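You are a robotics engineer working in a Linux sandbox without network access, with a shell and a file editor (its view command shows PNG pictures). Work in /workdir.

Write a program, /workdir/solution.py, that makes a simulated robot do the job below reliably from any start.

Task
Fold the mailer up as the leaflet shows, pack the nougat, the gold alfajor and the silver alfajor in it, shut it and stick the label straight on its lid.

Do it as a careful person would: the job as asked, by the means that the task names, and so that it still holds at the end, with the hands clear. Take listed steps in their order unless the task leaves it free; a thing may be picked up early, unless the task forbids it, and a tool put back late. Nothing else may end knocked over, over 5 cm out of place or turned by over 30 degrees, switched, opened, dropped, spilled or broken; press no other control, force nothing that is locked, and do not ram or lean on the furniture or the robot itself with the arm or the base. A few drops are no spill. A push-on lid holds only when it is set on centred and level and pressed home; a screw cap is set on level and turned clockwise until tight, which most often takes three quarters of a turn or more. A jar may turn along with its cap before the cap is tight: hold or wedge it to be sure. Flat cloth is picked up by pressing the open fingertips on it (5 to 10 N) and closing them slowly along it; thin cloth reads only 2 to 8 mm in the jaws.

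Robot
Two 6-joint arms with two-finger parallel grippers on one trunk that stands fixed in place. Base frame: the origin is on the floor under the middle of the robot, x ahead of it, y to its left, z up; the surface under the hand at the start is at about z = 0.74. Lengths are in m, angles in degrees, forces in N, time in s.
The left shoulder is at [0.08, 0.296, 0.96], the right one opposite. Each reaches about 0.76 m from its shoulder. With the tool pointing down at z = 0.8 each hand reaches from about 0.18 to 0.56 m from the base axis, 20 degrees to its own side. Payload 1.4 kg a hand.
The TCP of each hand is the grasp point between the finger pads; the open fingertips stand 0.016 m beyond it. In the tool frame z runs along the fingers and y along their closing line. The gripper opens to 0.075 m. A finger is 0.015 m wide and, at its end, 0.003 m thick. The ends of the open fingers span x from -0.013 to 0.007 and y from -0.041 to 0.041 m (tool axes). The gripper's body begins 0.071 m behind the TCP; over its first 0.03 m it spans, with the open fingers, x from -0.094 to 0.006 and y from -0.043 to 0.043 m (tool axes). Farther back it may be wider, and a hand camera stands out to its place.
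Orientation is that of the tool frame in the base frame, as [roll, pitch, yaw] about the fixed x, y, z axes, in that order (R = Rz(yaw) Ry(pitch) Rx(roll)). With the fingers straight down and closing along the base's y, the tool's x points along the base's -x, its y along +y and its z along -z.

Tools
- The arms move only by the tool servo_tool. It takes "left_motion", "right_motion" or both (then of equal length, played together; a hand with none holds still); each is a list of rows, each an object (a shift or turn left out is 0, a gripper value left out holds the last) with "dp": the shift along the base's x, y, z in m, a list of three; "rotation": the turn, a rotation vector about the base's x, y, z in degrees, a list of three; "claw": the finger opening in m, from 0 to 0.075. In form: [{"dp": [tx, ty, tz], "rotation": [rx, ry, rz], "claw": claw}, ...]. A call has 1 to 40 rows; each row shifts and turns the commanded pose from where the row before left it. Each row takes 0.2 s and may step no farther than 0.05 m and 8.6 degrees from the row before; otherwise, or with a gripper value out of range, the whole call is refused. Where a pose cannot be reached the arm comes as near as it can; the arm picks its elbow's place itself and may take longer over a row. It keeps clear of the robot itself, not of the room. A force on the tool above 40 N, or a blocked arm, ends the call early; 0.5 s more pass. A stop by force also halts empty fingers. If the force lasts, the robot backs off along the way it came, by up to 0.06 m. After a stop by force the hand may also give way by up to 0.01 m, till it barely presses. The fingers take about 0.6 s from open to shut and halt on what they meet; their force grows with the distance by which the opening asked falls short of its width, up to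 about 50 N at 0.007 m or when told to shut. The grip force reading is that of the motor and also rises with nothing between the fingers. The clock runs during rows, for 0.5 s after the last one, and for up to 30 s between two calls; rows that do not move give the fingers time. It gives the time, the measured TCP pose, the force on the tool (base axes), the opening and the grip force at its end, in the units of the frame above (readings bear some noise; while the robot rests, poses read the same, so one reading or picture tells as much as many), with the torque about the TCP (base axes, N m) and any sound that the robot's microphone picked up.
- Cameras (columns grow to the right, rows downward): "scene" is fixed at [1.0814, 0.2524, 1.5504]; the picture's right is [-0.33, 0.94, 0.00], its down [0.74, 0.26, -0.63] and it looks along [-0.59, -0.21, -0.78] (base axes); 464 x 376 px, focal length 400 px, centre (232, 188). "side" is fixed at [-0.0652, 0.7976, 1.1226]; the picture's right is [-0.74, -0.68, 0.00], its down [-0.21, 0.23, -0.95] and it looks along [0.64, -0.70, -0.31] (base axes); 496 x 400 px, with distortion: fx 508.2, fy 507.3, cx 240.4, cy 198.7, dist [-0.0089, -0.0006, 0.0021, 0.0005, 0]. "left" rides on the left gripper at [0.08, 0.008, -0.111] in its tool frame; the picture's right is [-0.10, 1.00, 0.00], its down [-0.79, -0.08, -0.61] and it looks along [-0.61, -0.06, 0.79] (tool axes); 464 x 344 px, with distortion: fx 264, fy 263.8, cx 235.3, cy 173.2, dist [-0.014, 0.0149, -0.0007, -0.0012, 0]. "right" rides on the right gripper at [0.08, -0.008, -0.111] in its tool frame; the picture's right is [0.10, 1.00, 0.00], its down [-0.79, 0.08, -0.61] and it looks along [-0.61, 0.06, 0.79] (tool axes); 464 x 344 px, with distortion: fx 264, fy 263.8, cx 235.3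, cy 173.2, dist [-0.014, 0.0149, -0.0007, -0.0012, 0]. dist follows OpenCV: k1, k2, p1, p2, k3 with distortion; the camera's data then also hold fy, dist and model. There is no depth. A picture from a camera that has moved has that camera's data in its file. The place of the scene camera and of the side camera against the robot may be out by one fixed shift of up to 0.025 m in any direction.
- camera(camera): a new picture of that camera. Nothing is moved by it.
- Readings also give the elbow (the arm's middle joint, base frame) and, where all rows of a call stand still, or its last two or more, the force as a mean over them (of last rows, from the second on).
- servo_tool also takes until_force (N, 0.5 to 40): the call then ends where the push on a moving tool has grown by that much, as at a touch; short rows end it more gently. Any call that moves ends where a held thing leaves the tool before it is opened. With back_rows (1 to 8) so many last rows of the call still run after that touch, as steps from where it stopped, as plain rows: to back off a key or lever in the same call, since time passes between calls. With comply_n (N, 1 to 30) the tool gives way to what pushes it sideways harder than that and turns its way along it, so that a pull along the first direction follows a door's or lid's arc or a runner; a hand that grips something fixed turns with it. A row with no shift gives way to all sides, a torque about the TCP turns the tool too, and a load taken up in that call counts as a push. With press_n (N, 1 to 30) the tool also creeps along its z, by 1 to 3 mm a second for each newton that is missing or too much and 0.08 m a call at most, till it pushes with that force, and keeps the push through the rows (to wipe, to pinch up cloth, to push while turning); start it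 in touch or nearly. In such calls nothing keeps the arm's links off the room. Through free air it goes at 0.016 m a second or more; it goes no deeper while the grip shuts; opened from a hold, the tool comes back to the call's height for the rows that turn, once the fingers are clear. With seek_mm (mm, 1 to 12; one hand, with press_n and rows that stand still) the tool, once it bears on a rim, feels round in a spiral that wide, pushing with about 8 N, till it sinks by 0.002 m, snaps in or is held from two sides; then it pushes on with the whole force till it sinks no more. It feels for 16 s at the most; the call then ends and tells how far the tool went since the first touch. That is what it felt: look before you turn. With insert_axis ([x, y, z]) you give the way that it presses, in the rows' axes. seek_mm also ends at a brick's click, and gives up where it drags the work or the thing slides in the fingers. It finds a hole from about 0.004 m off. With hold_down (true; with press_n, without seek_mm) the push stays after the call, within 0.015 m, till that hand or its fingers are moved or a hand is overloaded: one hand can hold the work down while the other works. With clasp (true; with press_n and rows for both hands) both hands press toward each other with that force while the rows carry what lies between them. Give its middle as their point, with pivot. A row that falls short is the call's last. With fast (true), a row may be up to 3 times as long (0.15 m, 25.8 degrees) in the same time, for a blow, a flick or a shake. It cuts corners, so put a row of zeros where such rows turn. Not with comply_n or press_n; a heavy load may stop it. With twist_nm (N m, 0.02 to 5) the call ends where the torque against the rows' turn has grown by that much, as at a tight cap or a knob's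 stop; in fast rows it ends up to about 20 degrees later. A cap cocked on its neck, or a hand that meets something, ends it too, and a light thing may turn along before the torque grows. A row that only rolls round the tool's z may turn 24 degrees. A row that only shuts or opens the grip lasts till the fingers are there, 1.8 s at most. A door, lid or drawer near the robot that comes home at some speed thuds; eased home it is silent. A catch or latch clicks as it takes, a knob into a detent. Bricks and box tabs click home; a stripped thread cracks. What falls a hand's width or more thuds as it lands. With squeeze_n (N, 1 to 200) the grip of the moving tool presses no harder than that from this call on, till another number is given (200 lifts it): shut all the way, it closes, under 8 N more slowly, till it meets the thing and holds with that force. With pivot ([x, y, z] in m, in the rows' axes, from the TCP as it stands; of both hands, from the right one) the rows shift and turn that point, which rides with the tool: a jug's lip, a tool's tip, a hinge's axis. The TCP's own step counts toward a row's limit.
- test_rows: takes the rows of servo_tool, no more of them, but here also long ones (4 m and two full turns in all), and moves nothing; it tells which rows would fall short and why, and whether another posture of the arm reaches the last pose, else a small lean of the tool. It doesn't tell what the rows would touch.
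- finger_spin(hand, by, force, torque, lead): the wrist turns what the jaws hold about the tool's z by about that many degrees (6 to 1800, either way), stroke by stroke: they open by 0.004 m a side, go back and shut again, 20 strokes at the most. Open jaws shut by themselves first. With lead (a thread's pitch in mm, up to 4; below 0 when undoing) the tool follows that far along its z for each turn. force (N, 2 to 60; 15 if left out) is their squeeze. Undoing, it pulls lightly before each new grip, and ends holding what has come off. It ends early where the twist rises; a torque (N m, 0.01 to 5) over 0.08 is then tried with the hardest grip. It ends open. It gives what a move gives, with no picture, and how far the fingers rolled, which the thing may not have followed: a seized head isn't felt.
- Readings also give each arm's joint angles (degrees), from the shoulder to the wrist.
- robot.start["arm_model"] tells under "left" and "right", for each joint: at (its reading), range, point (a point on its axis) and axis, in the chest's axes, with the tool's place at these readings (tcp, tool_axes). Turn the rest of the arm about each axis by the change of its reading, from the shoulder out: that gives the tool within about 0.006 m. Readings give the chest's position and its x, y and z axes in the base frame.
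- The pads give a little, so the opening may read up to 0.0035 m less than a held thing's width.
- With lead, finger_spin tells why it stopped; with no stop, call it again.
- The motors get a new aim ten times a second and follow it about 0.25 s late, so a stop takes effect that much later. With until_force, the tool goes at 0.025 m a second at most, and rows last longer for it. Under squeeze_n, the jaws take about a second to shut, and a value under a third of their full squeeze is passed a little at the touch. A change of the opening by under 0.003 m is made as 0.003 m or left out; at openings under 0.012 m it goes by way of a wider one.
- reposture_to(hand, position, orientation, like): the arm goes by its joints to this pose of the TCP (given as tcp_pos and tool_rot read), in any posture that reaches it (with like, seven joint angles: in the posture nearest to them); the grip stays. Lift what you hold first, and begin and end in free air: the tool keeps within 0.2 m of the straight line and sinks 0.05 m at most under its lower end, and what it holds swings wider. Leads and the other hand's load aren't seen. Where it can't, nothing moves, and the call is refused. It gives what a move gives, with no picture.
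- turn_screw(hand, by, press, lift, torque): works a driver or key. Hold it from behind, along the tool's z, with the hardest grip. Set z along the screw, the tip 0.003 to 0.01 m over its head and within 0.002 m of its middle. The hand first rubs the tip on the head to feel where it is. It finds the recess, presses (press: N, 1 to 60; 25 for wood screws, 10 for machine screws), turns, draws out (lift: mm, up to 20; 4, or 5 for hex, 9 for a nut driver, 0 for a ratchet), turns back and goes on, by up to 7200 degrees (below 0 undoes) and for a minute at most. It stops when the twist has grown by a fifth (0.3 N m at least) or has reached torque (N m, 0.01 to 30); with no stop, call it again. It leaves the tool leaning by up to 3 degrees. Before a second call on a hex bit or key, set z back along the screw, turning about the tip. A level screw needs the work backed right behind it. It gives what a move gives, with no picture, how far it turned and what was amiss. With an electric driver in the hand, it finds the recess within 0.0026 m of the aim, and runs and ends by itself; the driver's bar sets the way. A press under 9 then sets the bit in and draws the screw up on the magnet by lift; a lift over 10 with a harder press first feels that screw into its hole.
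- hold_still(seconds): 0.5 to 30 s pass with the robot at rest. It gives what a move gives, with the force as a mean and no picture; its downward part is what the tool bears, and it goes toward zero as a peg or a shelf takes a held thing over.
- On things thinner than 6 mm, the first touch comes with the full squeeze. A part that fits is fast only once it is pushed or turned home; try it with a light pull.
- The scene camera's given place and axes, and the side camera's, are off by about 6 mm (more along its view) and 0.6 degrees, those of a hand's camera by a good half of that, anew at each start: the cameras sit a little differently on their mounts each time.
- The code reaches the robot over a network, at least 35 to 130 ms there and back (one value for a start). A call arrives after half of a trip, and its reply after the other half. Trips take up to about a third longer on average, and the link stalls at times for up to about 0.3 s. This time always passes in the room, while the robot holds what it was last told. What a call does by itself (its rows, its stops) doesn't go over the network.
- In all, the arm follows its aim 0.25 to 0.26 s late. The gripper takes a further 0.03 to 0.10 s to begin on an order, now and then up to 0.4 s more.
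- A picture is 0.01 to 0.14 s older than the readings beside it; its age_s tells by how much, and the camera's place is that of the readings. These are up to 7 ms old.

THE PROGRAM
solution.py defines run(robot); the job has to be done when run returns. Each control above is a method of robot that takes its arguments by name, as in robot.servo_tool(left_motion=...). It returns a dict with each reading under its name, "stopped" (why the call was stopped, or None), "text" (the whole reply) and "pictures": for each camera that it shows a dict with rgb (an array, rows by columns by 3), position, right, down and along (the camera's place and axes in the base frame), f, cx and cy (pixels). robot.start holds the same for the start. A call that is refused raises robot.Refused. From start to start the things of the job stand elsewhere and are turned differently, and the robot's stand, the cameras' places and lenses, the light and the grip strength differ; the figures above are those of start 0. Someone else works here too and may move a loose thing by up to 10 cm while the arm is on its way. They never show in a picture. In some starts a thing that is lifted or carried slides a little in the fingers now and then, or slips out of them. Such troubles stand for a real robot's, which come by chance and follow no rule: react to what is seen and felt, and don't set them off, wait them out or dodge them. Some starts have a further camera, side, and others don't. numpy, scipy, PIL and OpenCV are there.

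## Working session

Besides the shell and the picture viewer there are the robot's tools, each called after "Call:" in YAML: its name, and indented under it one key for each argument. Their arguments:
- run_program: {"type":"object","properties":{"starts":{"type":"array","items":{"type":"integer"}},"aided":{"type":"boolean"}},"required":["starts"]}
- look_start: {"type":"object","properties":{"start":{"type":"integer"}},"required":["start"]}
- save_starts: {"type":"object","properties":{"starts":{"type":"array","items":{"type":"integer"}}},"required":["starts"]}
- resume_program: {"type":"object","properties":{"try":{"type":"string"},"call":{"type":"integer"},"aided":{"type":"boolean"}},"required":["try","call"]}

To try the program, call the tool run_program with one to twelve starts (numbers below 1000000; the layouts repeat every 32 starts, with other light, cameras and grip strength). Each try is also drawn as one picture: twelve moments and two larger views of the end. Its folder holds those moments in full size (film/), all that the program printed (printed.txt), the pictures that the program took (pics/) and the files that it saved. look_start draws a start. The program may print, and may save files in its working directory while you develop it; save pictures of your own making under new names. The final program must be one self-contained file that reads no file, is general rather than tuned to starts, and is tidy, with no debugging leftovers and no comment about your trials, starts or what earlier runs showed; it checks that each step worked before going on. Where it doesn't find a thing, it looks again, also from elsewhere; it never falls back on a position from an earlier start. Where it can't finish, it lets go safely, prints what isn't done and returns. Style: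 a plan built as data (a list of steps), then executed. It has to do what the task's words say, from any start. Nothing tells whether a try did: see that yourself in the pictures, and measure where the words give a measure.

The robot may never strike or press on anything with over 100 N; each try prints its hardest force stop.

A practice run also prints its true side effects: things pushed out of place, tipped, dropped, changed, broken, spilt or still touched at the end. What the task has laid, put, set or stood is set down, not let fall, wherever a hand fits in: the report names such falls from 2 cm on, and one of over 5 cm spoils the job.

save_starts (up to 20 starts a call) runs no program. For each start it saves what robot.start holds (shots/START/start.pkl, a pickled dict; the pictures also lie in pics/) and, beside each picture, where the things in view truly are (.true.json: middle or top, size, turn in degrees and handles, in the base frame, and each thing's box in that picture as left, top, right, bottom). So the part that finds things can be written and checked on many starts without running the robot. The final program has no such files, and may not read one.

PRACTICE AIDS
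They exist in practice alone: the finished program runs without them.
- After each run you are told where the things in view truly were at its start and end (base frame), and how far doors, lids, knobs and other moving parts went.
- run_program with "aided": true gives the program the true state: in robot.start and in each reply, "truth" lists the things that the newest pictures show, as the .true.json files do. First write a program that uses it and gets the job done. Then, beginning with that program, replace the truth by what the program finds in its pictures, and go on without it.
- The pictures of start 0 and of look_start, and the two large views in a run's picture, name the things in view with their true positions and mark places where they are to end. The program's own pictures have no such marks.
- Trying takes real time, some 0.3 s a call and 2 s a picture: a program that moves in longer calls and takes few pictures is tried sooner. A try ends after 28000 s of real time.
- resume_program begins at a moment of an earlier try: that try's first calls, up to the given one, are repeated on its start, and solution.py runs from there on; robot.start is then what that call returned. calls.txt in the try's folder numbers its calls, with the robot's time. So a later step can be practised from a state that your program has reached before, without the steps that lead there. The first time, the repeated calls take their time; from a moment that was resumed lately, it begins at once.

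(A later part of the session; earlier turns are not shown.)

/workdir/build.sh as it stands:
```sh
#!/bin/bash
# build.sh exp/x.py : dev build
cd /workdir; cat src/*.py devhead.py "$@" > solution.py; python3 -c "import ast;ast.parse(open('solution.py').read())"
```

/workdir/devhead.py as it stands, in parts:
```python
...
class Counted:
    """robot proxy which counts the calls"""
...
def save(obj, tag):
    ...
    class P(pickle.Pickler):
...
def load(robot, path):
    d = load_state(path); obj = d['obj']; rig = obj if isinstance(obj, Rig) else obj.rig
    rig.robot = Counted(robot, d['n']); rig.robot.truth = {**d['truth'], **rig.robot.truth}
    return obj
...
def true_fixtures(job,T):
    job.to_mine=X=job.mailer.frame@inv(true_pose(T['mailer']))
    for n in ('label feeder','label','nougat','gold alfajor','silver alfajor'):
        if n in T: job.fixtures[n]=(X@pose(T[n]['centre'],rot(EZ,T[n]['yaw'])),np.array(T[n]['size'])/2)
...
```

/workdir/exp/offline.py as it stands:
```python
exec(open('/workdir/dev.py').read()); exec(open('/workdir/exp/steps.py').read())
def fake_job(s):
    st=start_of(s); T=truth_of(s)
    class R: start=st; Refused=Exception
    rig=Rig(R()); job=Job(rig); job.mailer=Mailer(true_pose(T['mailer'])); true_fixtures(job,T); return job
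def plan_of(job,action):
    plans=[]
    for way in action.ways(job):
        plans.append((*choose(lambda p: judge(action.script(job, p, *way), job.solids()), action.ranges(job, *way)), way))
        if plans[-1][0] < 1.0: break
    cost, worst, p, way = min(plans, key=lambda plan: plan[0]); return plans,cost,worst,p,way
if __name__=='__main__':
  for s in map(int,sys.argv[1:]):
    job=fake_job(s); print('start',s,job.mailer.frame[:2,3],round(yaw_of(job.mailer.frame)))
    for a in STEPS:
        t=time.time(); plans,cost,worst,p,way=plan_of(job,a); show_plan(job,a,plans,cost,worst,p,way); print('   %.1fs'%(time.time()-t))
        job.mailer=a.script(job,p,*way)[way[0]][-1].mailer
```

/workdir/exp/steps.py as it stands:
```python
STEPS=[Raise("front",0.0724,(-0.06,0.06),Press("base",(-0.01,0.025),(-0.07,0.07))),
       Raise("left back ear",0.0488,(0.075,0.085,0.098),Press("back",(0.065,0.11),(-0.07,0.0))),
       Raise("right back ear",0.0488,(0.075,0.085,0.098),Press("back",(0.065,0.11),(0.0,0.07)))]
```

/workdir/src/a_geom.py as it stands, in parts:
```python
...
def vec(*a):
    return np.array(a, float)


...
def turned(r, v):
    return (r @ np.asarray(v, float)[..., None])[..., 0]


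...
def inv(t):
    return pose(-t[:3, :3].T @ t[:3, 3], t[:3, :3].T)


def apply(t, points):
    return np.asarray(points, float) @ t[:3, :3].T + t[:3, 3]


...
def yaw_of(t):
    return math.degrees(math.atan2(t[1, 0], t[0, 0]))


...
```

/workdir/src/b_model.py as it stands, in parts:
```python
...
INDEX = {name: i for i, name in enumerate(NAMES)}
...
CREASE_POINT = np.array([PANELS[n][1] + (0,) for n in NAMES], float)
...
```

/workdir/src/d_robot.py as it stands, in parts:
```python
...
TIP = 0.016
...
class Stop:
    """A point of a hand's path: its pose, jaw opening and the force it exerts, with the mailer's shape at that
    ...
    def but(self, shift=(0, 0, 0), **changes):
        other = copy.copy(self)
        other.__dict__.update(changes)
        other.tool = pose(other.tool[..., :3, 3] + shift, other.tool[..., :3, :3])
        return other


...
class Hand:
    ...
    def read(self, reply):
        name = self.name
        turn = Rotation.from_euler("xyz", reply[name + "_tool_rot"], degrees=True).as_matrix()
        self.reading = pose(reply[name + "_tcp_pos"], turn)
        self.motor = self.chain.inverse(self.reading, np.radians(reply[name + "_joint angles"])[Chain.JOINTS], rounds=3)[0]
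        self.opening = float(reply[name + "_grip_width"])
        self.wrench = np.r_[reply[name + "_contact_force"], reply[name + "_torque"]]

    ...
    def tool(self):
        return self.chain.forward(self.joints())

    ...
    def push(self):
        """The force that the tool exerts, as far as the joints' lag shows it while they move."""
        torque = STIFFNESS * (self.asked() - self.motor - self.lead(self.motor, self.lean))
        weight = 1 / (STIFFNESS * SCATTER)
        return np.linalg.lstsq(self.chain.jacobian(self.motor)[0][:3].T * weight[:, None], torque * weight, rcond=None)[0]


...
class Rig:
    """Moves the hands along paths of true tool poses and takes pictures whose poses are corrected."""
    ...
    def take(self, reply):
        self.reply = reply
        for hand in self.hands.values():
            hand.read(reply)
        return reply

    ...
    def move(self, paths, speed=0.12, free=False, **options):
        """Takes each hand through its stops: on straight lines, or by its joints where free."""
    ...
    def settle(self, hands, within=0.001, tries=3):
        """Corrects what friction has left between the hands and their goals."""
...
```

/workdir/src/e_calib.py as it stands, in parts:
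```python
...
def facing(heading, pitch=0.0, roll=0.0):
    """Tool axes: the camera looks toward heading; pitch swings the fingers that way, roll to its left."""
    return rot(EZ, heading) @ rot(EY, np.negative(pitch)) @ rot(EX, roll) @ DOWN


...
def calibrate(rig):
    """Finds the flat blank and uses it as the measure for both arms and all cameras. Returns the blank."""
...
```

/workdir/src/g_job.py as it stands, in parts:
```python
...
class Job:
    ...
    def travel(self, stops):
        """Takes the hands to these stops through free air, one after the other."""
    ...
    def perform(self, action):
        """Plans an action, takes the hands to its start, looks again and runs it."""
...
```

View /workdir/start0/pics/000_scene.png

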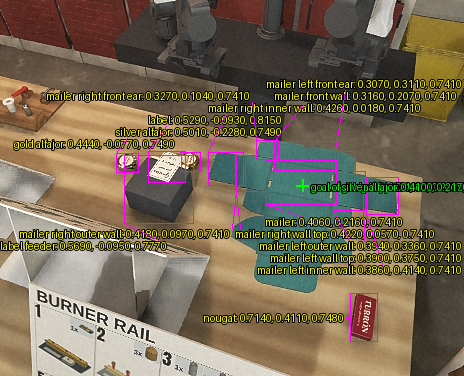

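```bash
cd /workdir && python3 - <<'E'
import json,glob
T={}
for f in glob.glob('shots/0/pics/*.true.json'):
    d=json.load(open(f))
    for t in d['things']: T.setdefault(t['name'],t)
for k,t in T.items(): print({a:b for a,b in t.items() if a!='box'})
print([k for k in d])
E
python3 - <<'E'
import re
p='/workdir/src/h_fold.py'; s=open(p).read()
s=s.replace("""                if abs(turn) < 110 and hand.side * CREASE_POINT[INDEX[self.panel], 1] >= 0:
                    ways.append((abs(turn), hand, flip))""","""                if abs(turn) < 130:
                    ways.append((abs(turn) - 500 * hand.side * CREASE_POINT[INDEX[self.panel], 1], hand, flip))""")
s=s.replace('''"pitch": (0, 8, 45), "end pitch": (0, 15, 50)''','''"pitch": (0, 8, 55), "end pitch": (0, 15, 55)''')
open(p,'w').write(s)
E
python3 exp/offline.py 14 0 3 8 21 2>&1 | cut -c1-260
```

```text
{'name': 'mailer', 'centre': [0.406, 0.216, 0.741], 'size': [0.166, 0.108, 0.003], 'yaw': -84.0, 'tilt': 0, 'foot_top_z': [0.74, 0.743]}
{'name': 'nougat', 'centre': [0.714, 0.411, 0.748], 'size': [0.085, 0.04, 0.016], 'yaw': 0.0, 'tilt': 0, 'foot_top_z': [0.74, 0.756]}
{'name': 'mailer inside', 'top': [0.41, 0.217, 0.743], 'size': [0.122, 0.081], 'yaw': -84.0}
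{'name': 'gold alfajor', 'centre': [0.444, -0.077, 0.749], 'size': [0.055, 0.055, 0.018], 'yaw': -172.0, 'tilt': 0, 'foot_top_z': [0.74, 0.758]}
{'name': 'silver alfajor', 'centre': [0.501, -0.228, 0.749], 'size': [0.055, 0.055, 0.018], 'yaw': -175.0, 'tilt': 0, 'foot_top_z': [0.74, 0.758]}
{'name': 'label', 'centre': [0.529, -0.093, 0.815], 'size': [0.055, 0.085, 0.0], 'yaw': -94.0, 'tilt': 0, 'foot_top_z': [0.814, 0.816]}
{'name': 'mailer right inner wall', 'centre': [0.426, 0.018, 0.741], 'handles': [[0.428, -0.01, 0.741]], 'moves': 'turns', 'axis': [-1.0, -0.1, 0.0], 'pivot': [0.422, 0.054, 0.741], 'now': 0.0, 'shut_open': [90.0, 0.0]}
{'name': 'mailer front wall', 'centre': [0.316, 0.207, 0.741], 'moves': 'turns', 'axis': [-0.1, 1.0, 0.0], 'pivot': [0.352, 0.211, 0.741], 'now': -0.0, 'shut_open': [90.0, 0.0]}
{'name': 'mailer right wall top', 'centre': [0.422, 0.057, 0.741], 'moves': 'turns', 'axis': [-1.0, -0.1, 0.0], 'pivot': [0.421, 0.061, 0.741], 'now': 0.0, 'shut_open': [90.0, 0.0]}
{'name': 'mailer left front ear', 'centre': [0.307, 0.311, 0.741], 'handles': [[0.309, 0.329, 0.741]], 'moves': 'turns', 'axis': [1.0, 0.1, 0.0], 'pivot': [0.307, 0.287, 0.741], 'now': -0.0, 'shut_open': [90.0, 0.0]}
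{'name': 'mailer right front ear', 'centre': [0.327, 0.104, 0.741], 'handles': [[0.333, 0.087, 0.741]], 'moves': 'turns', 'axis': [-1.0, -0.1, 0.0], 'pivot': [0.323, 0.128, 0.741], 'now': -0.0, 'shut_open': [90.0, 0.0]}
{'name': 'mailer right outer wall', 'centre': [0.418, 0.097, 0.741], 'moves': 'turns', 'axis': [-1.0, -0.1, 0.0], 'pivot': [0.414, 0.134, 0.741], 'now': -0.0, 'shut_open': [90.0, 0.0]}
{'name': 'mailer left outer wall', 'centre': [0.394, 0.336, 0.741], 'moves': 'turns', 'axis': [1.0, 0.1, 0.0], 'pivot': [0.398, 0.299, 0.741], 'now': -0.0, 'shut_open': [90.0, 0.0]}
{'name': 'label feeder', 'centre': [0.569, -0.095, 0.777], 'size': [0.12, 0.118, 0.075], 'yaw': -94.0, 'tilt': 0, 'foot_top_z': [0.74, 0.815]}
{'name': 'mailer left wall top', 'centre': [0.39, 0.375, 0.741], 'moves': 'turns', 'axis': [1.0, 0.1, 0.0], 'pivot': [0.39, 0.372, 0.741], 'now': 0.0, 'shut_open': [90.0, 0.0]}
{'name': 'mailer left inner wall', 'centre': [0.386, 0.414, 0.741], 'handles': [[0.383, 0.443, 0.741]], 'moves': 'turns', 'axis': [1.0, 0.1, 0.0], 'pivot': [0.39, 0.379, 0.741], 'now': 0.0, 'shut_open': [90.0, 0.0]}
['time_s', 'things']
start 14 [0.456 0.097] 5
PLAN Raise front ['right', 'left', 1] cost 0.88 worst 0.63 1 along=-0.0598 pitch=8.21 end pitch=22.3 end roll=0.466 hold u=0.0224 hold v=0.0597 hold heading=-18.9 hold pitch=4.15 hold roll=-10.1 call 0
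   3.2s
PLAN Raise left back ear ['left', 'right', 1] cost 1.05 worst 0.60 2 along=0.0843 pitch=13.2 end pitch=13.3 end roll=-16.5 hold u=0.0779 hold v=-0.0535 hold heading=63.3 hold pitch=35.3 hold roll=-4.8 call 0
   6.0s
PLAN Raise right back ear ['right', 'left', -1] cost 9.11 worst 1.37 2 along=0.075 pitch=24.1 end pitch=31.5 end roll=-16.7 hold u=0.0951 hold v=0.0475 hold heading=-18.2 hold pitch=11 hold roll=-7.23 call 0
  key 0 ['start', 'start'] [(0.0, 0), (0.0, 0), (0.0, 0), (0.0, 0), (0.0, 0)]
  key 1 ['hold', 'start'] [(0.0, 0), (0.05, 32), (0.0, 0), (0.0, 0), (0.0, 0)]
  key 2 ['hold', 'edge'] [(0.0, 0), (0.05, 32), (0.0, 0), (1.37, 53), (0.0, 0)]
  key 3 ['hold', 'lift'] [(0.0, 0), (0.05, 32), (0.0, 0), (1.04, 53), (0.0, 0)]
  key 4 ['hold', 'lift'] [(0.0, 0), (0.05, 32), (0.0, 0), (0.58, 53), (0.0, 0)]
  key 5 ['hold', 'lift'] [(0.0, 0), (0.05, 32), (0.0, 0), (0.1, 53), (0.0, 0)]
  key 6 ['hold', 'lift'] [(0.0, 0), (0.05, 32), (0.0, 0), (0.0, 0), (0.0, 0)]
  key 7 ['hold', 'lift'] [(0.0, 0), (0.05, 32), (0.0, 0), (0.0, 0), (0.0, 0)]
  key 8 ['hold', 'over'] [(0.0, 0), (0.05, 32), (0.0, 0), (0.6, 10), (0.0, 0)]
  key 9 ['hold', 'over'] [(0.0, 0), (0.05, 32), (0.0, 0), (0.63, 53), (0.0, 0)]
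  key 10 ['hold', 'over'] [(0.0, 0), (0.05, 32), (0.0, 0), (0.83, 52), (0.0, 0)]
  key 11 ['hold', 'over'] [(0.0, 0), (0.05, 32), (0.0, 0), (1.12, 52), (0.0, 0)]
  key 12 ['hold', 'back'] [(0.0, 0), (0.05, 32), (0.0, 0), (0.63, 53), (0.0, 0)]
  key 13 ['hold', 'back'] [(0.0, 0), (0.05, 32), (0.0, 0), (0.55, 53), (0.0, 0)]
  key 14 ['hold', 'back'] [(0.0, 0), (0.05, 32), (0.0, 0), (0.57, 53), (0.0, 0)]
  key 15 ['hold', 'back'] [(0.0, 0), (0.05, 32), (0.32, 2), (0.0, 0), (0.0, 0)]
   5.8s
start 0 [0.406 0.216] 6
PLAN Raise front ['left', 'right', -1] cost 1.14 worst 0.63 3 along=0.00797 pitch=17.5 end pitch=14.6 end roll=-11.9 hold u=0.0215 hold v=-0.07 hold heading=3.31 hold pitch=4.84 hold roll=35 call 0
   9.3s
PLAN Raise left back ear ['left', 'right', 1] cost 1.02 worst 0.62 3 along=0.083 pitch=7.18 end pitch=12.7 end roll=-14.1 hold u=0.0776 hold v=-0.0698 hold heading=67.8 hold pitch=32.6 hold roll=-7.9 call 0
   9.5s
PLAN Raise right back ear ['right', 'left', -1] cost 22.90 worst 1.24 2 along=0.075 pitch=39.7 end pitch=47.7 end roll=-13.6 hold u=0.0846 hold v=0.0246 hold heading=-16.4 hold pitch=1.54 hold roll=-21.5 call 0
  key 0 ['start', 'start'] [(0.0, 0), (0.0, 0), (0.0, 0), (1.03, 53), (0.0, 0)]
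  key 1 ['hold', 'start'] [(0.0, 0), (0.0, 0), (0.0, 0), (1.03, 53), (0.0, 0)]
  key 2 ['hold', 'edge'] [(0.0, 0), (0.0, 0), (0.0, 0), (1.24, 51), (0.0, 0)]
  key 3 ['hold', 'lift'] [(0.0, 0), (0.0, 0), (0.0, 0), (1.18, 53), (0.0, 0)]
  key 4 ['hold', 'lift'] [(0.0, 0), (0.0, 0), (0.0, 0), (1.19, 53), (0.0, 0)]
  key 5 ['hold', 'lift'] [(0.0, 0), (0.0, 0), (0.0, 0), (1.18, 53), (0.0, 0)]
  key 6 ['hold', 'lift'] [(0.0, 0), (0.0, 0), (0.0, 0), (1.13, 53), (0.0, 0)]
  key 7 ['hold', 'lift'] [(0.0, 0), (0.0, 0), (0.0, 0), (1.07, 53), (0.0, 0)]
  key 8 ['hold', 'over'] [(0.0, 0), (0.0, 0), (0.0, 0), (1.01, 53), (0.0, 0)]
  key 9 ['hold', 'over'] [(0.0, 0), (0.0, 0), (0.0, 0), (0.94, 53), (0.0, 0)]
  key 10 ['hold', 'over'] [(0.0, 0), (0.0, 0), (0.0, 0), (0.94, 51), (0.0, 0)]
  key 11 ['hold', 'over'] [(0.0, 0), (0.0, 0), (0.0, 0), (1.21, 51), (0.0, 0)]
  key 12 ['hold', 'back'] [(0.0, 0), (0.0, 0), (0.0, 0), (0.94, 53), (0.0, 0)]
  key 13 ['hold', 'back'] [(0.0, 0), (0.0, 0), (0.0, 0), (1.04, 53), (0.0, 0)]
  key 14 ['hold', 'back'] [(0.0, 0), (0.0, 0), (0.0, 0), (1.09, 53), (0.0, 0)]
  key 15 ['hold', 'back'] [(0.0, 0), (0.0, 0), (0.24, 2), (0.0, 0), (0.0, 0)]
   7.1s
start 3 [0.443 0.083] -13
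PLAN Raise front ['right', 'left', 1] cost 0.97 worst 0.62 1 along=-0.0448 pitch=16.9 end pitch=16.2 end roll=-13.6 hold u=0.0202 hold v=0.0641 hold heading=-14.9 hold pitch=4.36 hold roll=-19.4 call 0
   3.6s
PLAN Raise left back ear ['left', 'right', 1] cost 0.87 worst 0.62 1 along=0.085 pitch=9.06 end pitch=13.6 end roll=-12.9 hold u=0.095 hold v=-0.0464 hold heading=-19.4 hold pitch=13.5 hold roll=10 call 0
   3.3s
PLAN Raise right back ear ['right', 'left', -1] cost 1.09 worst 0.61 3 along=0.0786 pitch=13.6 end pitch=23.3 end roll=-15.5 hold u=0.0822 hold v=0.0278 hold heading=2.34 hold pitch=11 hold roll=-10.8 call 0
   10.8s
start 8 [0.458 0.077] 20
PLAN Raise front ['right', 'left', 1] cost 0.87 worst 0.62 2 along=-0.06 pitch=7.18 end pitch=17.8 end roll=-14 hold u=0.024 hold v=0.067 hold heading=-21 hold pitch=7.69 hold roll=-4.02 call 0
   6.5s
PLAN Raise left back ear ['left', 'right', 1] cost 1.04 worst 0.60 2 along=0.089 pitch=6.79 end pitch=15.1 end roll=-16.5 hold u=0.0804 hold v=-0.0593 hold heading=61.8 hold pitch=33 hold roll=-4.69 call 0
   6.5s
PLAN Raise right back ear ['right', 'left', -1] cost 10.95 worst 1.63 3 along=0.0752 pitch=26.5 end pitch=31.1 end roll=-19.9 hold u=0.0896 hold v=0.0291 hold heading=-18 hold pitch=15.9 hold roll=-13.7 call 0
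  key 0 ['start', 'start'] [(0.0, 0), (0.0, 0), (0.0, 0), (0.0, 0), (0.0, 0)]
  key 1 ['hold', 'start'] [(0.0, 0), (0.0, 0), (0.0, 0), (0.0, 0), (0.0, 0)]
  key 2 ['hold', 'edge'] [(0.0, 0), (0.0, 0), (0.0, 0), (1.63, 53), (0.0, 0)]
  key 3 ['hold', 'lift'] [(0.0, 0), (0.0, 0), (0.0, 0), (1.28, 53), (0.0, 0)]
  key 4 ['hold', 'lift'] [(0.0, 0), (0.0, 0), (0.0, 0), (0.77, 53), (0.0, 0)]
  key 5 ['hold', 'lift'] [(0.0, 0), (0.0, 0), (0.0, 0), (0.23, 53), (0.0, 0)]
  key 6 ['hold', 'lift'] [(0.0, 0), (0.0, 0), (0.0, 0), (0.0, 0), (0.0, 0)]
  key 7 ['hold', 'lift'] [(0.0, 0), (0.0, 0), (0.0, 0), (0.0, 0), (0.0, 0)]
  key 8 ['hold', 'over'] [(0.0, 0), (0.0, 0), (0.0, 0), (0.58, 10), (0.0, 0)]
  key 9 ['hold', 'over'] [(0.0, 0), (0.0, 0), (0.0, 0), (0.59, 52), (0.0, 0)]
  key 10 ['hold', 'over'] [(0.0, 0), (0.0, 0), (0.0, 0), (0.78, 52), (0.0, 0)]
  key 11 ['hold', 'over'] [(0.0, 0), (0.0, 0), (0.0, 0), (1.12, 52), (0.0, 0)]
  key 12 ['hold', 'back'] [(0.0, 0), (0.0, 0), (0.0, 0), (0.59, 52), (0.0, 0)]
  key 13 ['hold', 'back'] [(0.0, 0), (0.0, 0), (0.0, 0), (0.55, 53), (0.0, 0)]
  key 14 ['hold', 'back'] [(0.0, 0), (0.0, 0), (0.0, 0), (0.64, 53), (0.0, 0)]
  key 15 ['hold', 'back'] [(0.0, 0), (0.0, 0), (0.31, 2), (0.0, 0), (0.0, 0)]
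   9.7s
start 21 [0.389 0.141] 9
PLAN Raise front ['right', 'left', 1] cost 0.94 worst 0.61 1 along=-0.0572 pitch=18.1 end pitch=19.6 end roll=-14.6 hold u=0.025 hold v=0.07 hold heading=-19 hold pitch=10.5 hold roll=-10.3 call 0
   3.2s
PLAN Raise left back ear ['left', 'right', 1] cost 0.94 worst 0.61 1 along=0.0859 pitch=11.9 end pitch=10.6 end roll=-14.5 hold u=0.0897 hold v=-0.0661 hold heading=44 hold pitch=25 hold roll=4.01 call 0
   3.1s
PLAN Raise right back ear ['right', 'left', -1] cost 3.89 worst 0.87 2 along=0.0755 pitch=19.3 end pitch=28.4 end roll=-21.2 hold u=0.107 hold v=0.0408 hold heading=-8.45 hold pitch=4.38 hold roll=-10.7 call 0
  key 0 ['start', 'start'] [(0.0, 0), (0.0, 0), (0.0, 0), (0.0, 0), (0.0, 0)]
  key 1 ['hold', 'start'] [(0.0, 0), (0.0, 0), (0.0, 0), (0.0, 0), (0.0, 0)]
  key 2 ['hold', 'edge'] [(0.0, 0), (0.0, 0), (0.0, 0), (0.78, 53), (0.0, 0)]
  key 3 ['hold', 'lift'] [(0.0, 0), (0.0, 0), (0.0, 0), (0.5, 53), (0.0, 0)]
  key 4 ['hold', 'lift'] [(0.0, 0), (0.0, 0), (0.0, 0), (0.09, 53), (0.0, 0)]
  key 5 ['hold', 'lift'] [(0.0, 0), (0.0, 0), (0.0, 0), (0.0, 0), (0.0, 0)]
  key 6 ['hold', 'lift'] [(0.0, 0), (0.0, 0), (0.0, 0), (0.0, 0), (0.0, 0)]
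  key 7 ['hold', 'lift'] [(0.0, 0), (0.0, 0), (0.0, 0), (0.0, 0), (0.0, 0)]
  key 8 ['hold', 'over'] [(0.0, 0), (0.0, 0), (0.0, 0), (0.57, 10), (0.0, 0)]
  key 9 ['hold', 'over'] [(0.0, 0), (0.0, 0), (0.0, 0), (0.3, 52), (0.0, 0)]
  key 10 ['hold', 'over'] [(0.0, 0), (0.0, 0), (0.0, 0), (0.49, 52), (0.0, 0)]
  key 11 ['hold', 'over'] [(0.0, 0), (0.0, 0), (0.0, 0), (0.87, 52), (0.0, 0)]
  key 12 ['hold', 'back'] [(0.0, 0), (0.0, 0), (0.0, 0), (0.3, 52), (0.0, 0)]
  key 13 ['hold', 'back'] [(0.0, 0), (0.0, 0), (0.0, 0), (0.53, 4), (0.0, 0)]
  key 14 ['hold', 'back'] [(0.0, 0), (0.0, 0), (0.0, 0), (0.17, 53), (0.0, 0)]
  key 15 ['hold', 'back'] [(0.0, 0), (0.0, 0), (0.41, 2), (0.0, 0), (0.0, 0)]
   6.1s
```

```bash
cd /workdir && cat > exp/steps.py <<'E'
STEPS=[Raise("front",0.0724,(-0.06,0.06),Press("base",(-0.01,0.025),(-0.07,0.07))),
       Raise("left back ear",0.0488,(0.075,0.085,0.098),Press("back",(0.065,0.11),(-0.07,0.0))),
       ]
E
cat > exp/drive.py <<'E'

def start_number():
    return int(os.getcwd().split('start')[-1])
def all_truth(robot):
    T={}
    import glob
    for f in glob.glob('/workdir/shots/%d/pics/*.true.json'%(start_number()%32)):
        for t in json.load(open(f))['things']: T.setdefault(t['name'],t)
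    T.update(robot.truth); return T
def run(robot):
    if FROM is None:
        rig=Rig(Counted(robot)); job=Job(rig); T=all_truth(rig.robot)
        job.mailer=calibrate(rig); true_fixtures(job,T); save(job,'0'); first=0
    else:
        job=load(robot,'/workdir/runs/%s_start%d/state_%s.pkl'%(FROM[0],start_number(),FROM[1])); first=int(FROM[1])
    for k in range(first,UNTIL):
        try: job.perform(STEPS[k])
        except Unfinished as e: print('UNFINISHED',e); break
        save(job,str(k+1))
E
cat > go.sh <<'E'
#!/bin/bash
# go.sh UNTIL [RUN STATE] : build the driver
cd /workdir
if [ -z "$2" ]; then echo "FROM=None; UNTIL=$1" > /tmp/cfg.py; else echo "FROM=('$2','$3'); UNTIL=$1" > /tmp/cfg.py; grep -H "== saved $3 " runs/$2_start*/printed.txt; fi
./build.sh exp/steps.py /tmp/cfg.py exp/drive.py
E
chmod +x go.sh; ./go.sh 2
```

```text
(no output)
```

Call:
run_program:
  starts: [14,0]
  aided: true

```text
start 14: the program ran to its end; ended at 121 s after 64 calls; force stops 0; side effects: none; picture: runs/016_start14/film.png
truly, at the start (base frame, m): mailer middle [0.456, 0.097, 0.741], turned -85.0 degrees; nougat middle [0.643, 0.29, 0.748], turned -30.0 degrees; mailer inside top [0.46, 0.097, 0.743], turned -85.0 degrees; gold alfajor middle [0.465, -0.243, 0.749], turned -52.0 degrees; silver alfajor middle [0.514, -0.333, 0.749], turned 104.0 degrees; label middle [0.549, -0.16, 0.815], turned -93.0 degrees; mailer front wall middle [0.366, 0.089, 0.741], turned to -0.0 degrees (shut 90.0, open 0.0); mailer left front ear middle [0.358, 0.193, 0.741], turned to -0.0 degrees (shut 90.0, open 0.0); mailer right inner wall middle [0.473, -0.102, 0.741], turned to 0.0 degrees (shut 90.0, open 0.0); mailer left outer wall middle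 [0.445, 0.216, 0.741], turned to -0.0 degrees (shut 90.0, open 0.0); mailer right front ear middle [0.376, -0.015, 0.741], turned to -0.0 degrees (shut 90.0, open 0.0); mailer right wall top middle [0.469, -0.063, 0.741], turned to 0.0 degrees (shut 90.0, open 0.0); mailer left wall top middle [0.442, 0.256, 0.741], turned to 0.0 degrees (shut 90.0, open 0.0); mailer right outer wall middle [0.466, -0.023, 0.741], turned to -0.0 degrees (shut 90.0, open 0.0); mailer left inner wall middle [0.439, 0.295, 0.741], turned to 0.0 degrees (shut 90.0, open 0.0); label feeder middle [0.59, -0.163, 0.777], turned -93.0 degrees
truly, at the end (base frame, m): mailer middle [0.455, 0.096, 0.741], turned -85.0 degrees; nougat middle [0.643, 0.29, 0.748], turned -30.0 degrees; mailer inside top [0.459, 0.097, 0.743], turned -85.0 degrees; gold alfajor middle [0.465, -0.243, 0.749], turned -52.0 degrees; silver alfajor middle [0.514, -0.333, 0.749], turned 104.0 degrees; label middle [0.549, -0.16, 0.815], turned -93.0 degrees; mailer right back ear middle [0.553, 0.0, 0.742], turned to 0.0 degrees (shut 90.0, open 0.0); mailer left back ear middle [0.535, 0.208, 0.742], turned to 0.2 degrees (shut 90.0, open 0.0); mailer back wall middle [0.546, 0.104, 0.741], turned to -0.0 degrees (shut 90.0, open 0.0); mailer right outer wall middle [0.466, -0.023, 0.742], turned to 0.0 degrees (shut 90.0, open 0.0); mailer left outer wall middle [0.445, 0.216, 0.742], turned to 0.0 degrees (shut 90.0, open 0.0); mailer left lid wing middle [0.625, 0.21, 0.742], turned to 0.0 degrees (shut 90.0, open 0.0); mailer right lid wing middle [0.642, 0.013, 0.742], turned to 0.0 degrees (shut 90.0, open 0.0); mailer right wall top middle [0.469, -0.063, 0.742], turned to -0.0 degrees (shut 90.0, open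 0.0); mailer left wall top middle [0.442, 0.256, 0.742], turned to -0.0 degrees (shut 90.0, open 0.0); mailer lid middle [0.634, 0.112, 0.742], turned to 0.0 degrees (shut 90.0, open 0.0)
truly, parts that move: mailer front wall turns from 90 (shut) to 0 (open) degrees: -0 at the start, -0 to 0.8 on the way, 0.8 at the end; mailer left front ear turns from 90 (shut) to 0 (open) degrees: -0 at the start, -0 to -0 on the way, 0 at the end; mailer right inner wall turns from 90 (shut) to 0 (open) degrees: 0 at the start, 0 to 0 on the way, 0 at the end; mailer left outer wall turns from 90 (shut) to 0 (open) degrees: -0 at the start, -0 to -0 on the way, 0 at the end; mailer right front ear turns from 90 (shut) to 0 (open) degrees: -0 at the start, -0 to -0 on the way, -0 at the end; mailer right wall top turns from 90 (shut) to 0 (open) degrees: 0 at the start, 0 to 0 on the way, -0 at the end; mailer left wall top turns from 90 (shut) to 0 (open) degrees: 0 at the start, 0 to 0 on the way, -0 at the end; mailer right outer wall turns from 90 (shut) to 0 (open) degrees: -0 at the start, -0 to -0 on the way, 0 at the end
left [(255, 267)]
left [(255, 280)]
left [(252, 273)]
left [(242, 262)]
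left [(151, 185)]
right [(254, 266)]
right [(195, 218)]
right [(214, 244)]
right [(236, 251)]
right [(153, 191)]
calibration 0.88 [-2.1 -0.9  1.7  1.2 -1.8 -1.8] [ 0.4 -0.2  1.  -0.7 -1.9  3.3] [-0.0033  0.0062  0.0001  0.0199]
scene [(202, 234)]
side [(288, 372)]
== saved 0 call 25 sim 45 real 60
PLAN Raise front ['right', 'left', 1] cost 0.94 worst 0.63 1 along=-0.051 pitch=6.14 end pitch=25.8 end roll=0.407 hold u=0.0235 hold v=0.0612 hold heading=-35.1 hold pitch=12.2 hold roll=-16.5 call 25
  look [(260, 269), (87, 91), (171, 221)] err -1.3 -0.6 -0.2
  catch: ahead 0.3 rise 2.7 z 2.2 [ 0.9 -0.5 -0.2]
  lift: ahead 1.9 [ 2.6  2.2 -0. ]  M[0.456, 0.097, 0.741] 5
  lift: ahead 25.3 [-0.  -0.  -0.2] f1 M[0.456, 0.097, 0.741] 5
  look [(253, 269), (81, 86)] err -1.3 0.6 -0.2 f 2/1
== saved 1 call 43 sim 76 real 112
PLAN Raise left back ear ['left', 'right', 1] cost 0.91 worst 0.61 1 along=0.0869 pitch=8.31 end pitch=15.2 end roll=-14.3 hold u=0.0673 hold v=-0.0604 hold heading=-19.5 hold pitch=19.6 hold roll=10.3 call 43
  look [(193, 209), (91, 117), (127, 143)] err -0.2 0.4 -0.1 f 2/?
  catch: ahead 2.7 rise 1.9 z 1.7 [-0.6 -0.6 -0.3]
  lift: ahead 5.4 [ 0.1 -2.9  0. ]  M[0.456, 0.097, 0.742] 5
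  lift: ahead 12.8 [ 0.4 -1.3  0.4]  M[0.456, 0.097, 0.742] 5
  over  M[0.456, 0.097, 0.742] 5 [ 0.3 -0.2 -1.8]
  look [(208, 266), (80, 117)] err 0.5 0.7 -0.2 f 1/? Lbe 84/0
== saved 2 call 64 sim 120 real 176

start 0: the program ran to its end; ended at 103 s after 59 calls; force stops 0; side effects: none; picture: runs/016_start0/film.png
truly, at the start (base frame, m): mailer middle [0.406, 0.216, 0.741], turned -84.0 degrees; nougat middle [0.714, 0.411, 0.748], turned 0.0 degrees; mailer inside top [0.41, 0.217, 0.743], turned -84.0 degrees; gold alfajor middle [0.444, -0.077, 0.749], turned -172.0 degrees; silver alfajor middle [0.501, -0.228, 0.749], turned -175.0 degrees; label middle [0.529, -0.093, 0.815], turned -94.0 degrees; mailer right inner wall middle [0.426, 0.018, 0.741], turned to 0.0 degrees (shut 90.0, open 0.0); mailer front wall middle [0.316, 0.207, 0.741], turned to -0.0 degrees (shut 90.0, open 0.0); mailer right wall top middle [0.422, 0.057, 0.741], turned to 0.0 degrees (shut 90.0, open 0.0); mailer left front ear middle [0.307, 0.311, 0.741], turned to -0.0 degrees (shut 90.0, open 0.0); mailer right front ear middle [0.327, 0.104, 0.741], turned to -0.0 degrees (shut 90.0, open 0.0); mailer right outer wall middle [0.418, 0.097, 0.741], turned to -0.0 degrees (shut 90.0, open 0.0); mailer left outer wall middle [0.394, 0.336, 0.741], turned to -0.0 degrees (shut 90.0, open 0.0); label feeder middle [0.569, -0.095, 0.777], turned -94.0 degrees; mailer left wall top middle [0.39, 0.375, 0.741], turned to 0.0 degrees (shut 90.0, open 0.0); mailer left inner wall middle [0.386, 0.414, 0.741], turned to 0.0 degrees (shut 90.0, open 0.0)
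truly, at the end (base frame, m): mailer middle [0.407, 0.217, 0.741], turned -84.0 degrees; nougat middle [0.714, 0.411, 0.748], turned 0.0 degrees; mailer inside top [0.411, 0.218, 0.743], turned -84.0 degrees; gold alfajor middle [0.444, -0.077, 0.749], turned -172.0 degrees; silver alfajor middle [0.501, -0.228, 0.749], turned -175.0 degrees; label middle [0.529, -0.093, 0.815], turned -94.0 degrees; mailer left back ear middle [0.485, 0.33, 0.742], turned to 1.6 degrees (shut 90.0, open 0.0); mailer right back ear middle [0.506, 0.123, 0.742], turned to 0.0 degrees (shut 90.0, open 0.0); mailer back wall middle [0.497, 0.226, 0.741], turned to 0.0 degrees (shut 90.0, open 0.0); mailer left outer wall middle [0.395, 0.337, 0.742], turned to 0.0 degrees (shut 90.0, open 0.0); mailer left wall top middle [0.391, 0.376, 0.742], turned to -0.0 degrees (shut 90.0, open 0.0); mailer right outer wall middle [0.419, 0.098, 0.742], turned to 0.0 degrees (shut 90.0, open 0.0); mailer left lid wing middle [0.575, 0.334, 0.742], turned to 0.0 degrees (shut 90.0, open 0.0); mailer left inner wall middle [0.387, 0.415, 0.742], turned to -0.0 degrees (shut 90.0, open 0.0); mailer right wall top middle [0.423, 0.058, 0.742], turned to -0.0 degrees (shut 90.0, open 0.0); mailer right lid wing middle [0.595, 0.137, 0.742], turned to 0.0 degrees (shut 90.0, open 0.0)
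truly, parts that move: mailer right inner wall turns from 90 (shut) to 0 (open) degrees: 0 at the start, 0 to 0 on the way, 0 at the end; mailer front wall turns from 90 (shut) to 0 (open) degrees: -0 at the start, -0 to 0.5 on the way, 0.5 at the end; mailer right wall top turns from 90 (shut) to 0 (open) degrees: 0 at the start, 0 to 0 on the way, -0 at the end; mailer left front ear turns from 90 (shut) to 0 (open) degrees: -0 at the start, -0 to -0 on the way, 0 at the end; mailer right front ear turns from 90 (shut) to 0 (open) degrees: -0 at the start, -0 to -0 on the way, -0 at the end; mailer right outer wall turns from 90 (shut) to 0 (open) degrees: -0 at the start, -0 to -0 on the way, 0 at the end; mailer left outer wall turns from 90 (shut) to 0 (open) degrees: -0 at the start, -0 to -0 on the way, 0 at the end; mailer left wall top turns from 90 (shut) to 0 (open) degrees: 0 at the start, 0 to 0 on the way, -0 at the end
left [(255, 280)]
left [(244, 269)]
left [(218, 226)]
left [(266, 282)]
left [(136, 163)]
right [(262, 276)]
right [(229, 248)]
right [(192, 226)]
right [(237, 257)]
right [(217, 251)]
calibration 1.14 [ 1.1 -0.4 -0.  -5.2  0.4  0. ] [-0.6  1.2 -1.9 -0.5  2.8  4. ] [ 0.0073 -0.0024 -0.0003 -0.0162]
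scene [(406, 431)]
side [(385, 420)]
== saved 0 call 25 sim 46 real 65
PLAN Raise front ['right', 'left', 1] cost 1.00 worst 0.62 1 along=-0.06 pitch=18.2 end pitch=27.3 end roll=-13.6 hold u=0.0238 hold v=0.0407 hold heading=-25 hold pitch=8.98 hold roll=-8.58 call 25
  look [(361, 385), (124, 141), (169, 186)] err -0.2 0.5 -0.1
  catch: ahead 1.2 rise -1.6 z -0.3 [ 0.8 -1.  -0.5]
  lift: ahead 3.6 [ 2.4  1.2 -0.3]  M[0.406, 0.216, 0.741] 6
  lift: ahead 24.6 [ 0.1  0.2 -0.1] f0 M[0.406, 0.216, 0.741] 6
  look [(360, 383), (122, 132)] err 0.2 0.5 0.0 f 1/0
== saved 1 call 41 sim 74 real 110
PLAN Raise left back ear ['left', 'right', 1] cost 0.96 worst 0.60 1 along=0.0839 pitch=13 end pitch=11.3 end roll=4.5 hold u=0.0669 hold v=-0.0691 hold heading=-18.5 hold pitch=23.3 hold roll=22.8 call 41
  look [(288, 308), (97, 122), (151, 167)] err 0.0 0.5 -0.1 f 1/?
  catch: ahead -1.0 rise 0.4 z -0.0 [ 0.1 -1.8  0.4]
  lift: ahead 1.0 [ 0.1 -3.6  0.4]  M[0.407, 0.217, 0.742] 6
  lift: ahead 19.3 [-0.  -0.  -0.1] Lbe2 M[0.407, 0.217, 0.742] 6
  look [(289, 310), (95, 122)] err 0.4 0.3 0.2 Lbe 2/2
== saved 2 call 59 sim 103 real 159
```

```bash
cd /workdir && cat exp/p3.py exp/p4.py exp/p5.py; ls runs/016_start0 runs/016_start0/pics | head -60; sed -n 28,62p runs/016_start0/calls.txt | cut -c1-150
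```

```text
def run(robot):
    rig=load(robot,'/workdir/runs/007_start14/state_cal.pkl'); M=rig.mailer; L,R=rig.left,rig.right; F=M.frame; yaw=yaw_of(F)
    P=lambda u,v,w=0: apply(F,(u,v,w)); U,V=F[:3,0],F[:3,1]
    loc=lambda h,at: apply(inv(F),apply(h.tool(),at))
    def log(tag,h,at): print(tag,(loc(h,at)*1000).round(1),h.push().round(1),angles(rig))
    ax=facing(yaw+30,10,20); ar=vec(0.007,0,0.016)
    rig.move({R:tip_at(P(0.03,-0.06,0.05),ax,ar)},0.25,{R:0},free=True)
    rig.move({R:tip_at(P(0.03,-0.06,0.006),ax,ar)},0.06); rig.settle([R]); hold=tip_at(P(0.03,-0.06,0.002),ax,ar)
    rig.move({R:hold},0.03,force={R:vec(0,0,-10)})
    al=facing(yaw-90,20,10); at=vec(0.007,0.003,0.016); v=0.055
    r=0.0727
    def arc(a,dr=0): return tip_at(P(-0.054-(r+dr)*math.cos(math.radians(a)),v,z0+(r+dr)*math.sin(math.radians(a))),al,at)
    rig.move({L:tip_at(P(-0.135,v,0.04),al,at)},0.25,{L:0},free=True)
    rig.move({L:tip_at(P(-0.135,v,0.006),al,at)},0.06); rig.settle([L])
    rig.move({L:tip_at(P(-0.135,v,-0.003),al,at)},0.015); log('touch',L,at)
    z0=loc(L,at)[2]; dz=0.0007
    for k in range(6):
        rig.move({L:tip_at(P(-0.1264+0.008,v,z0+dz),al,at)},0.015); log('in',L,at); s=loc(L,at)[0]+0.1264
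        if s<-0.004: dz+=0.0007
        elif s>0.004: dz-=0.001; rig.move({L:tip_at(P(-0.135,v,z0+dz+0.001),al,at)},0.03)
        else: break
    fo={L:U*4,R:-U*4+vec(0,0,-10)}
    rig.move({L:arc(0),R:hold},0.02,force=fo,rest=3); log('push',L,at)
    for a in (5,15,30,45):
        rig.move({L:arc(a),R:hold},0.03,force={L:U*4*(1-a/70),R:-U*4*(1-a/70)+vec(0,0,-10)}); log('arc %d'%a,L,at)
    if rig.robot.fresh['mailer front wall']['now']<10: return
    fo={R:vec(0,0,-10)}
    rig.move({L:arc(45,0.03),R:hold},0.05,force=fo); log('released',L,at)
    def push(a,rr=0.06): return tip_at(P(-0.054-rr*math.cos(math.radians(a))-0.0015*math.sin(math.radians(a)),v,rr*math.sin(math.radians(a))),al,at)
    rig.move({L:[arc(5,0.03),push(5,0.085),push(8)]},0.05); log('under',L,at)
    for top in (70,90,110,135,150):
        rig.move({L:[push(a) for a in range(max(20,top-60),top+1,10 if top<100 else 5)]},0.05); log('to %d'%top,L,at)
        if top==90:
            rig.take(rig.robot.hold_still(seconds=10)); log('held',L,at)
        if top==135: rig.view('side')
        rig.move({L:[push(a) for a in range(top,max(20,top-60)-1,-10)]},0.05); log('  back',L,at)
        if top==90:
            rig.take(rig.robot.hold_still(seconds=10)); log('rested',L,at)
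    rig.take(rig.robot.hold_still(seconds=20)); log('rested',L,at)
    save(rig,'a')
def run(robot):
    rig=load(robot,'/workdir/runs/007_start14/state_cal.pkl'); M=rig.mailer; L,R=rig.left,rig.right; F=M.frame; yaw=yaw_of(F)
    P=lambda u,v,w=0: apply(F,(u,v,w)); V=F[:3,1]
    def log(tag,h,at): print(tag,(apply(inv(F),apply(h.tool(),at))*1000).round(1),h.push().round(1),angles(rig))
    ax=leaning(R,P(0,-0.07),bearing(R,P(0,-0.07)),30); ar=vec(0.007,0,0.016)
    rig.move({R:tip_at(P(0,-0.07,0.05),ax,ar)},0.25,{R:0},free=True)
    rig.move({R:tip_at(P(0,-0.07,0.006),ax,ar)},0.06); rig.settle([R]); hold=tip_at(P(0,-0.07,0.002),ax,ar)
    w,roll,at,N=0,10,vec(0,-0.003,0.0146),4
    al=facing(yaw,0,roll)
    rig.move({R:hold},0.03,force={R:vec(0,0,-10)})
    rig.move({L:tip_at(P(0,0.245,0.04),al,at)},0.25,{L:w},free=True)
    rig.move({L:tip_at(P(0,0.245,0.006),al,at)},0.06); rig.settle([L])
    rig.move({L:tip_at(P(0,0.245,-0.002),al,at)},0.02,force={L:vec(0,0,-1)}); log('touch',L,at)
    z=apply(inv(F),apply(L.tool(),at))[2]
    rig.move({L:tip_at(P(0,0.229,z-0.0005),al,at)},0.02); log('in',L,at)
    fo={L:-V*N,R:V*N+vec(0,0,-10)}
    rig.move({L:tip_at(P(0,0.2335,z-0.001),al,at),R:hold},0.02,force=fo,rest=3); log('push',L,at)
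    r=0.2335-0.0833
    def arc(a,r): return tip_at(P(0,0.0833+r*math.cos(math.radians(a)),z+r*math.sin(math.radians(a))),al,at)
    for a in (5,20,35,50,65):
        k=min(1,(70-a)/50); fo={L:-V*N*k,R:V*N*k+vec(0,0,-10)}
        rig.move({L:arc(a,r*(1-0.0008*a)),R:hold},0.04,force=fo); log('arc %d'%a,L,at)
    if rig.robot.fresh['mailer left outer wall']['now']<10: return
    rig.move({L:arc(65,r+0.03),R:hold},0.05,force={R:vec(0,0,-10)}); log('released',L,at)
    al=facing(yaw,0,-45)
    rig.move({L:[arc(30,r+0.04),arc(3,r+0.02)]},0.1); rig.move({L:arc(5,0.11)},0.05); log('under',L,at); save(rig,'under')
    for top in (70,90,110,130,150):
        rig.move({L:[arc(a,float(np.interp(a,[15,50],[0.10,0.06]))) for a in range(max(20,top-60),top+1,10)]},0.07); log('to %d'%top,L,at)
        if top==90:
            rig.take(rig.robot.hold_still(seconds=10)); log('held',L,at)
        if top==130: rig.view('side')
        rig.move({L:[arc(a,float(np.interp(a,[15,50],[0.10,0.06]))) for a in range(top,max(20,top-60)-1,-10)]},0.07); log('  back',L,at)
        if top==90:
            rig.take(rig.robot.hold_still(seconds=10)); log('rested',L,at)
    rig.take(rig.robot.hold_still(seconds=20)); log('rested',L,at)
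    save(rig,'a')
def run(robot):
    rig=load(robot,'/workdir/runs/013_start14/state_a.pkl'); M=rig.mailer; L,R=rig.left,rig.right; F=M.frame; yaw=yaw_of(F)
    P=lambda u,v,w=0: apply(F,(u,v,w)); V=F[:3,1]
    def log(tag,h,at): print(tag,(apply(inv(F),apply(h.tool(),at))*1000).round(1),h.push().round(1),angles(rig))
    at=vec(0,-0.003,0.0146); al=facing(yaw,0,-45)
    def arc(a,r): return tip_at(P(0,0.0833+r*math.cos(math.radians(a)),r*math.sin(math.radians(a))),al,at)
    for a in (80,70,60,45,25):
        rig.move({L:arc(a,0.06)},0.05); log('back %d'%a,L,at)
    rig.take(rig.robot.hold_still(seconds=20)); log('rested',L,at)
    rig.view('side'); rig.view('scene')
runs/016_start0:
calls.txt
film
film.png
pics
printed.txt
solution.py
state_0.pkl
state_1.pkl
state_2.pkl

runs/016_start0/pics:
000_left.json
000_left.png
000_right.json
000_right.png
000_scene.json
000_scene.png
000_side.json
000_side.png
004_left.json
004_left.png
006_left.json
006_left.png
009_left.json
009_left.png
011_left.json
011_left.png
014_left.json
014_left.png
018_right.json
018_right.png
020_right.json
020_right.png
023_right.json
023_right.png
025_right.json
025_right.png
027_right.json
027_right.png
030_scene.json
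030_scene.png
031_side.json
031_side.png
036_scene.json
036_scene.png
037_right.json
037_right.png
038_left.json
038_left.png
050_scene.json
050_scene.png
051_right.json
051_right.png
055_scene.json
055_scene.png
056_left.json
056_left.png
057_right.json
057_right.png
28 56.5 s camera
29 56.6 s camera
30 56.7 s camera
31 58.8 s servo_tool
32 60.3 s servo_tool
33 62.1 s servo_tool
34 63.7 s servo_tool
35 65.9 s servo_tool
36 67.1 s servo_tool
37 69.3 s servo_tool
38 71.5 s servo_tool
39 73.8 s servo_tool
40 73.9 s camera
41 74.0 s camera
42 82.3 s servo_tool
43 84.5 s servo_tool
44 84.5 s camera
45 84.6 s camera
46 84.7 s camera
47 86.8 s servo_tool
48 88.4 s servo_tool
49 90.0 s servo_tool
50 90.9 s servo_tool
51 91.9 s servo_tool
52 93.5 s servo_tool
53 95.3 s servo_tool
54 96.5 s servo_tool
55 98.3 s servo_tool
56 100.5 s servo_tool
57 102.9 s servo_tool
58 102.9 s camera
59 103.0 s camera
```

```bash
cd /workdir && cat > exp/p7.py <<'E'
def run(robot):
    job=load(robot,'/workdir/runs/016_start0/state_0.pkl'); rig=job.rig; L,R=rig.left,rig.right
    M=job.mailer; F=M.frame; yaw=yaw_of(F); P=lambda u,v,w=0: apply(F,(u,v,w)); U,V=F[:3,0],F[:3,1]
    H=Press("base",0,0); hp=H.script(M,{"hold u":0.024,"hold v":0.04,"hold heading":-25,"hold pitch":9,"hold roll":-8})
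    job.travel({L:hp[0]}); H.take(job,L,hp); hold=hp[-1]
    def wall(): return rig.robot.fresh['mailer front wall']['now']
    first=True
    for name,head,pitch,roll,at,N,claw in (('A',90,0,-9,(0,0.003,TIP),3.5,0),('B',90,0,-16,(0,0.003,TIP),3.5,0),('C',90,0,-3,(0,0.003,TIP),3.5,0),('D',90,15,-9,(0.007,0.003,TIP),3.5,0),('F',90,0,-9,(0,0.003,TIP),7,0),('G',90,0,-25,(0,0.003,TIP),3.5,0)):
        ax=facing(yaw+head,pitch,roll); at=vec(*at); v=-0.06
        sgn=np.sign(turned(ax,(0,1,0))@U); at[1]*=sgn
        loc=lambda: apply(inv(F),apply(R.tool(),at))
        st=lambda u,z,f=(0,0,0): Stop(tool_at(P(u,v,z),ax,at),0.0,f)
        if first: print('lean of the shaft along u',-ax[:,2]@U); job.travel({R:st(-0.135,0.04)}); first=False
        rig.move({R:st(-0.135,0.02),L:hold},0.1); rig.move({R:st(-0.135,0.006)},0.06); rig.settle([R],0.001,2)
        rig.move({R:st(-0.135,-0.004)},0.015); z=loc()[2]; out=name+' touch z %.1f |'%(z*1e3)
        rig.move({R:st(-0.1264+0.008,z)},0.015); out+=' in %.1f %.1f'%((loc()[0]+0.1264)*1e3,loc()[2]*1e3)
        z=loc()[2]
        rig.move({R:st(-0.1264,z,U*N),L:hold.but(force=hold.force-U*N)},0.015); out+=' | F %.1f %.1f %s %.1f\n    '%((loc()[0]+0.1264)*1e3,loc()[2]*1e3,R.push().round(1),wall())
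        for dz in (0.002,0.004,0.006,0.009,0.013):
            rig.move({R:st(-0.054-math.sqrt(0.0724**2-dz**2),z+dz,U*N)},0.015); out+=' | %.1f %.1f w%.1f'%((loc()[0]+0.1264)*1e3,(loc()[2]-z)*1e3,wall()*math.pi/180*72.4)
            if loc()[0]+0.1264>0.012: break
        print(out)
        rig.move({R:st(loc()[0]-0.004,0.02),L:hold},0.05)
E
./build.sh exp/p7.py
```

```text
(no output)
```

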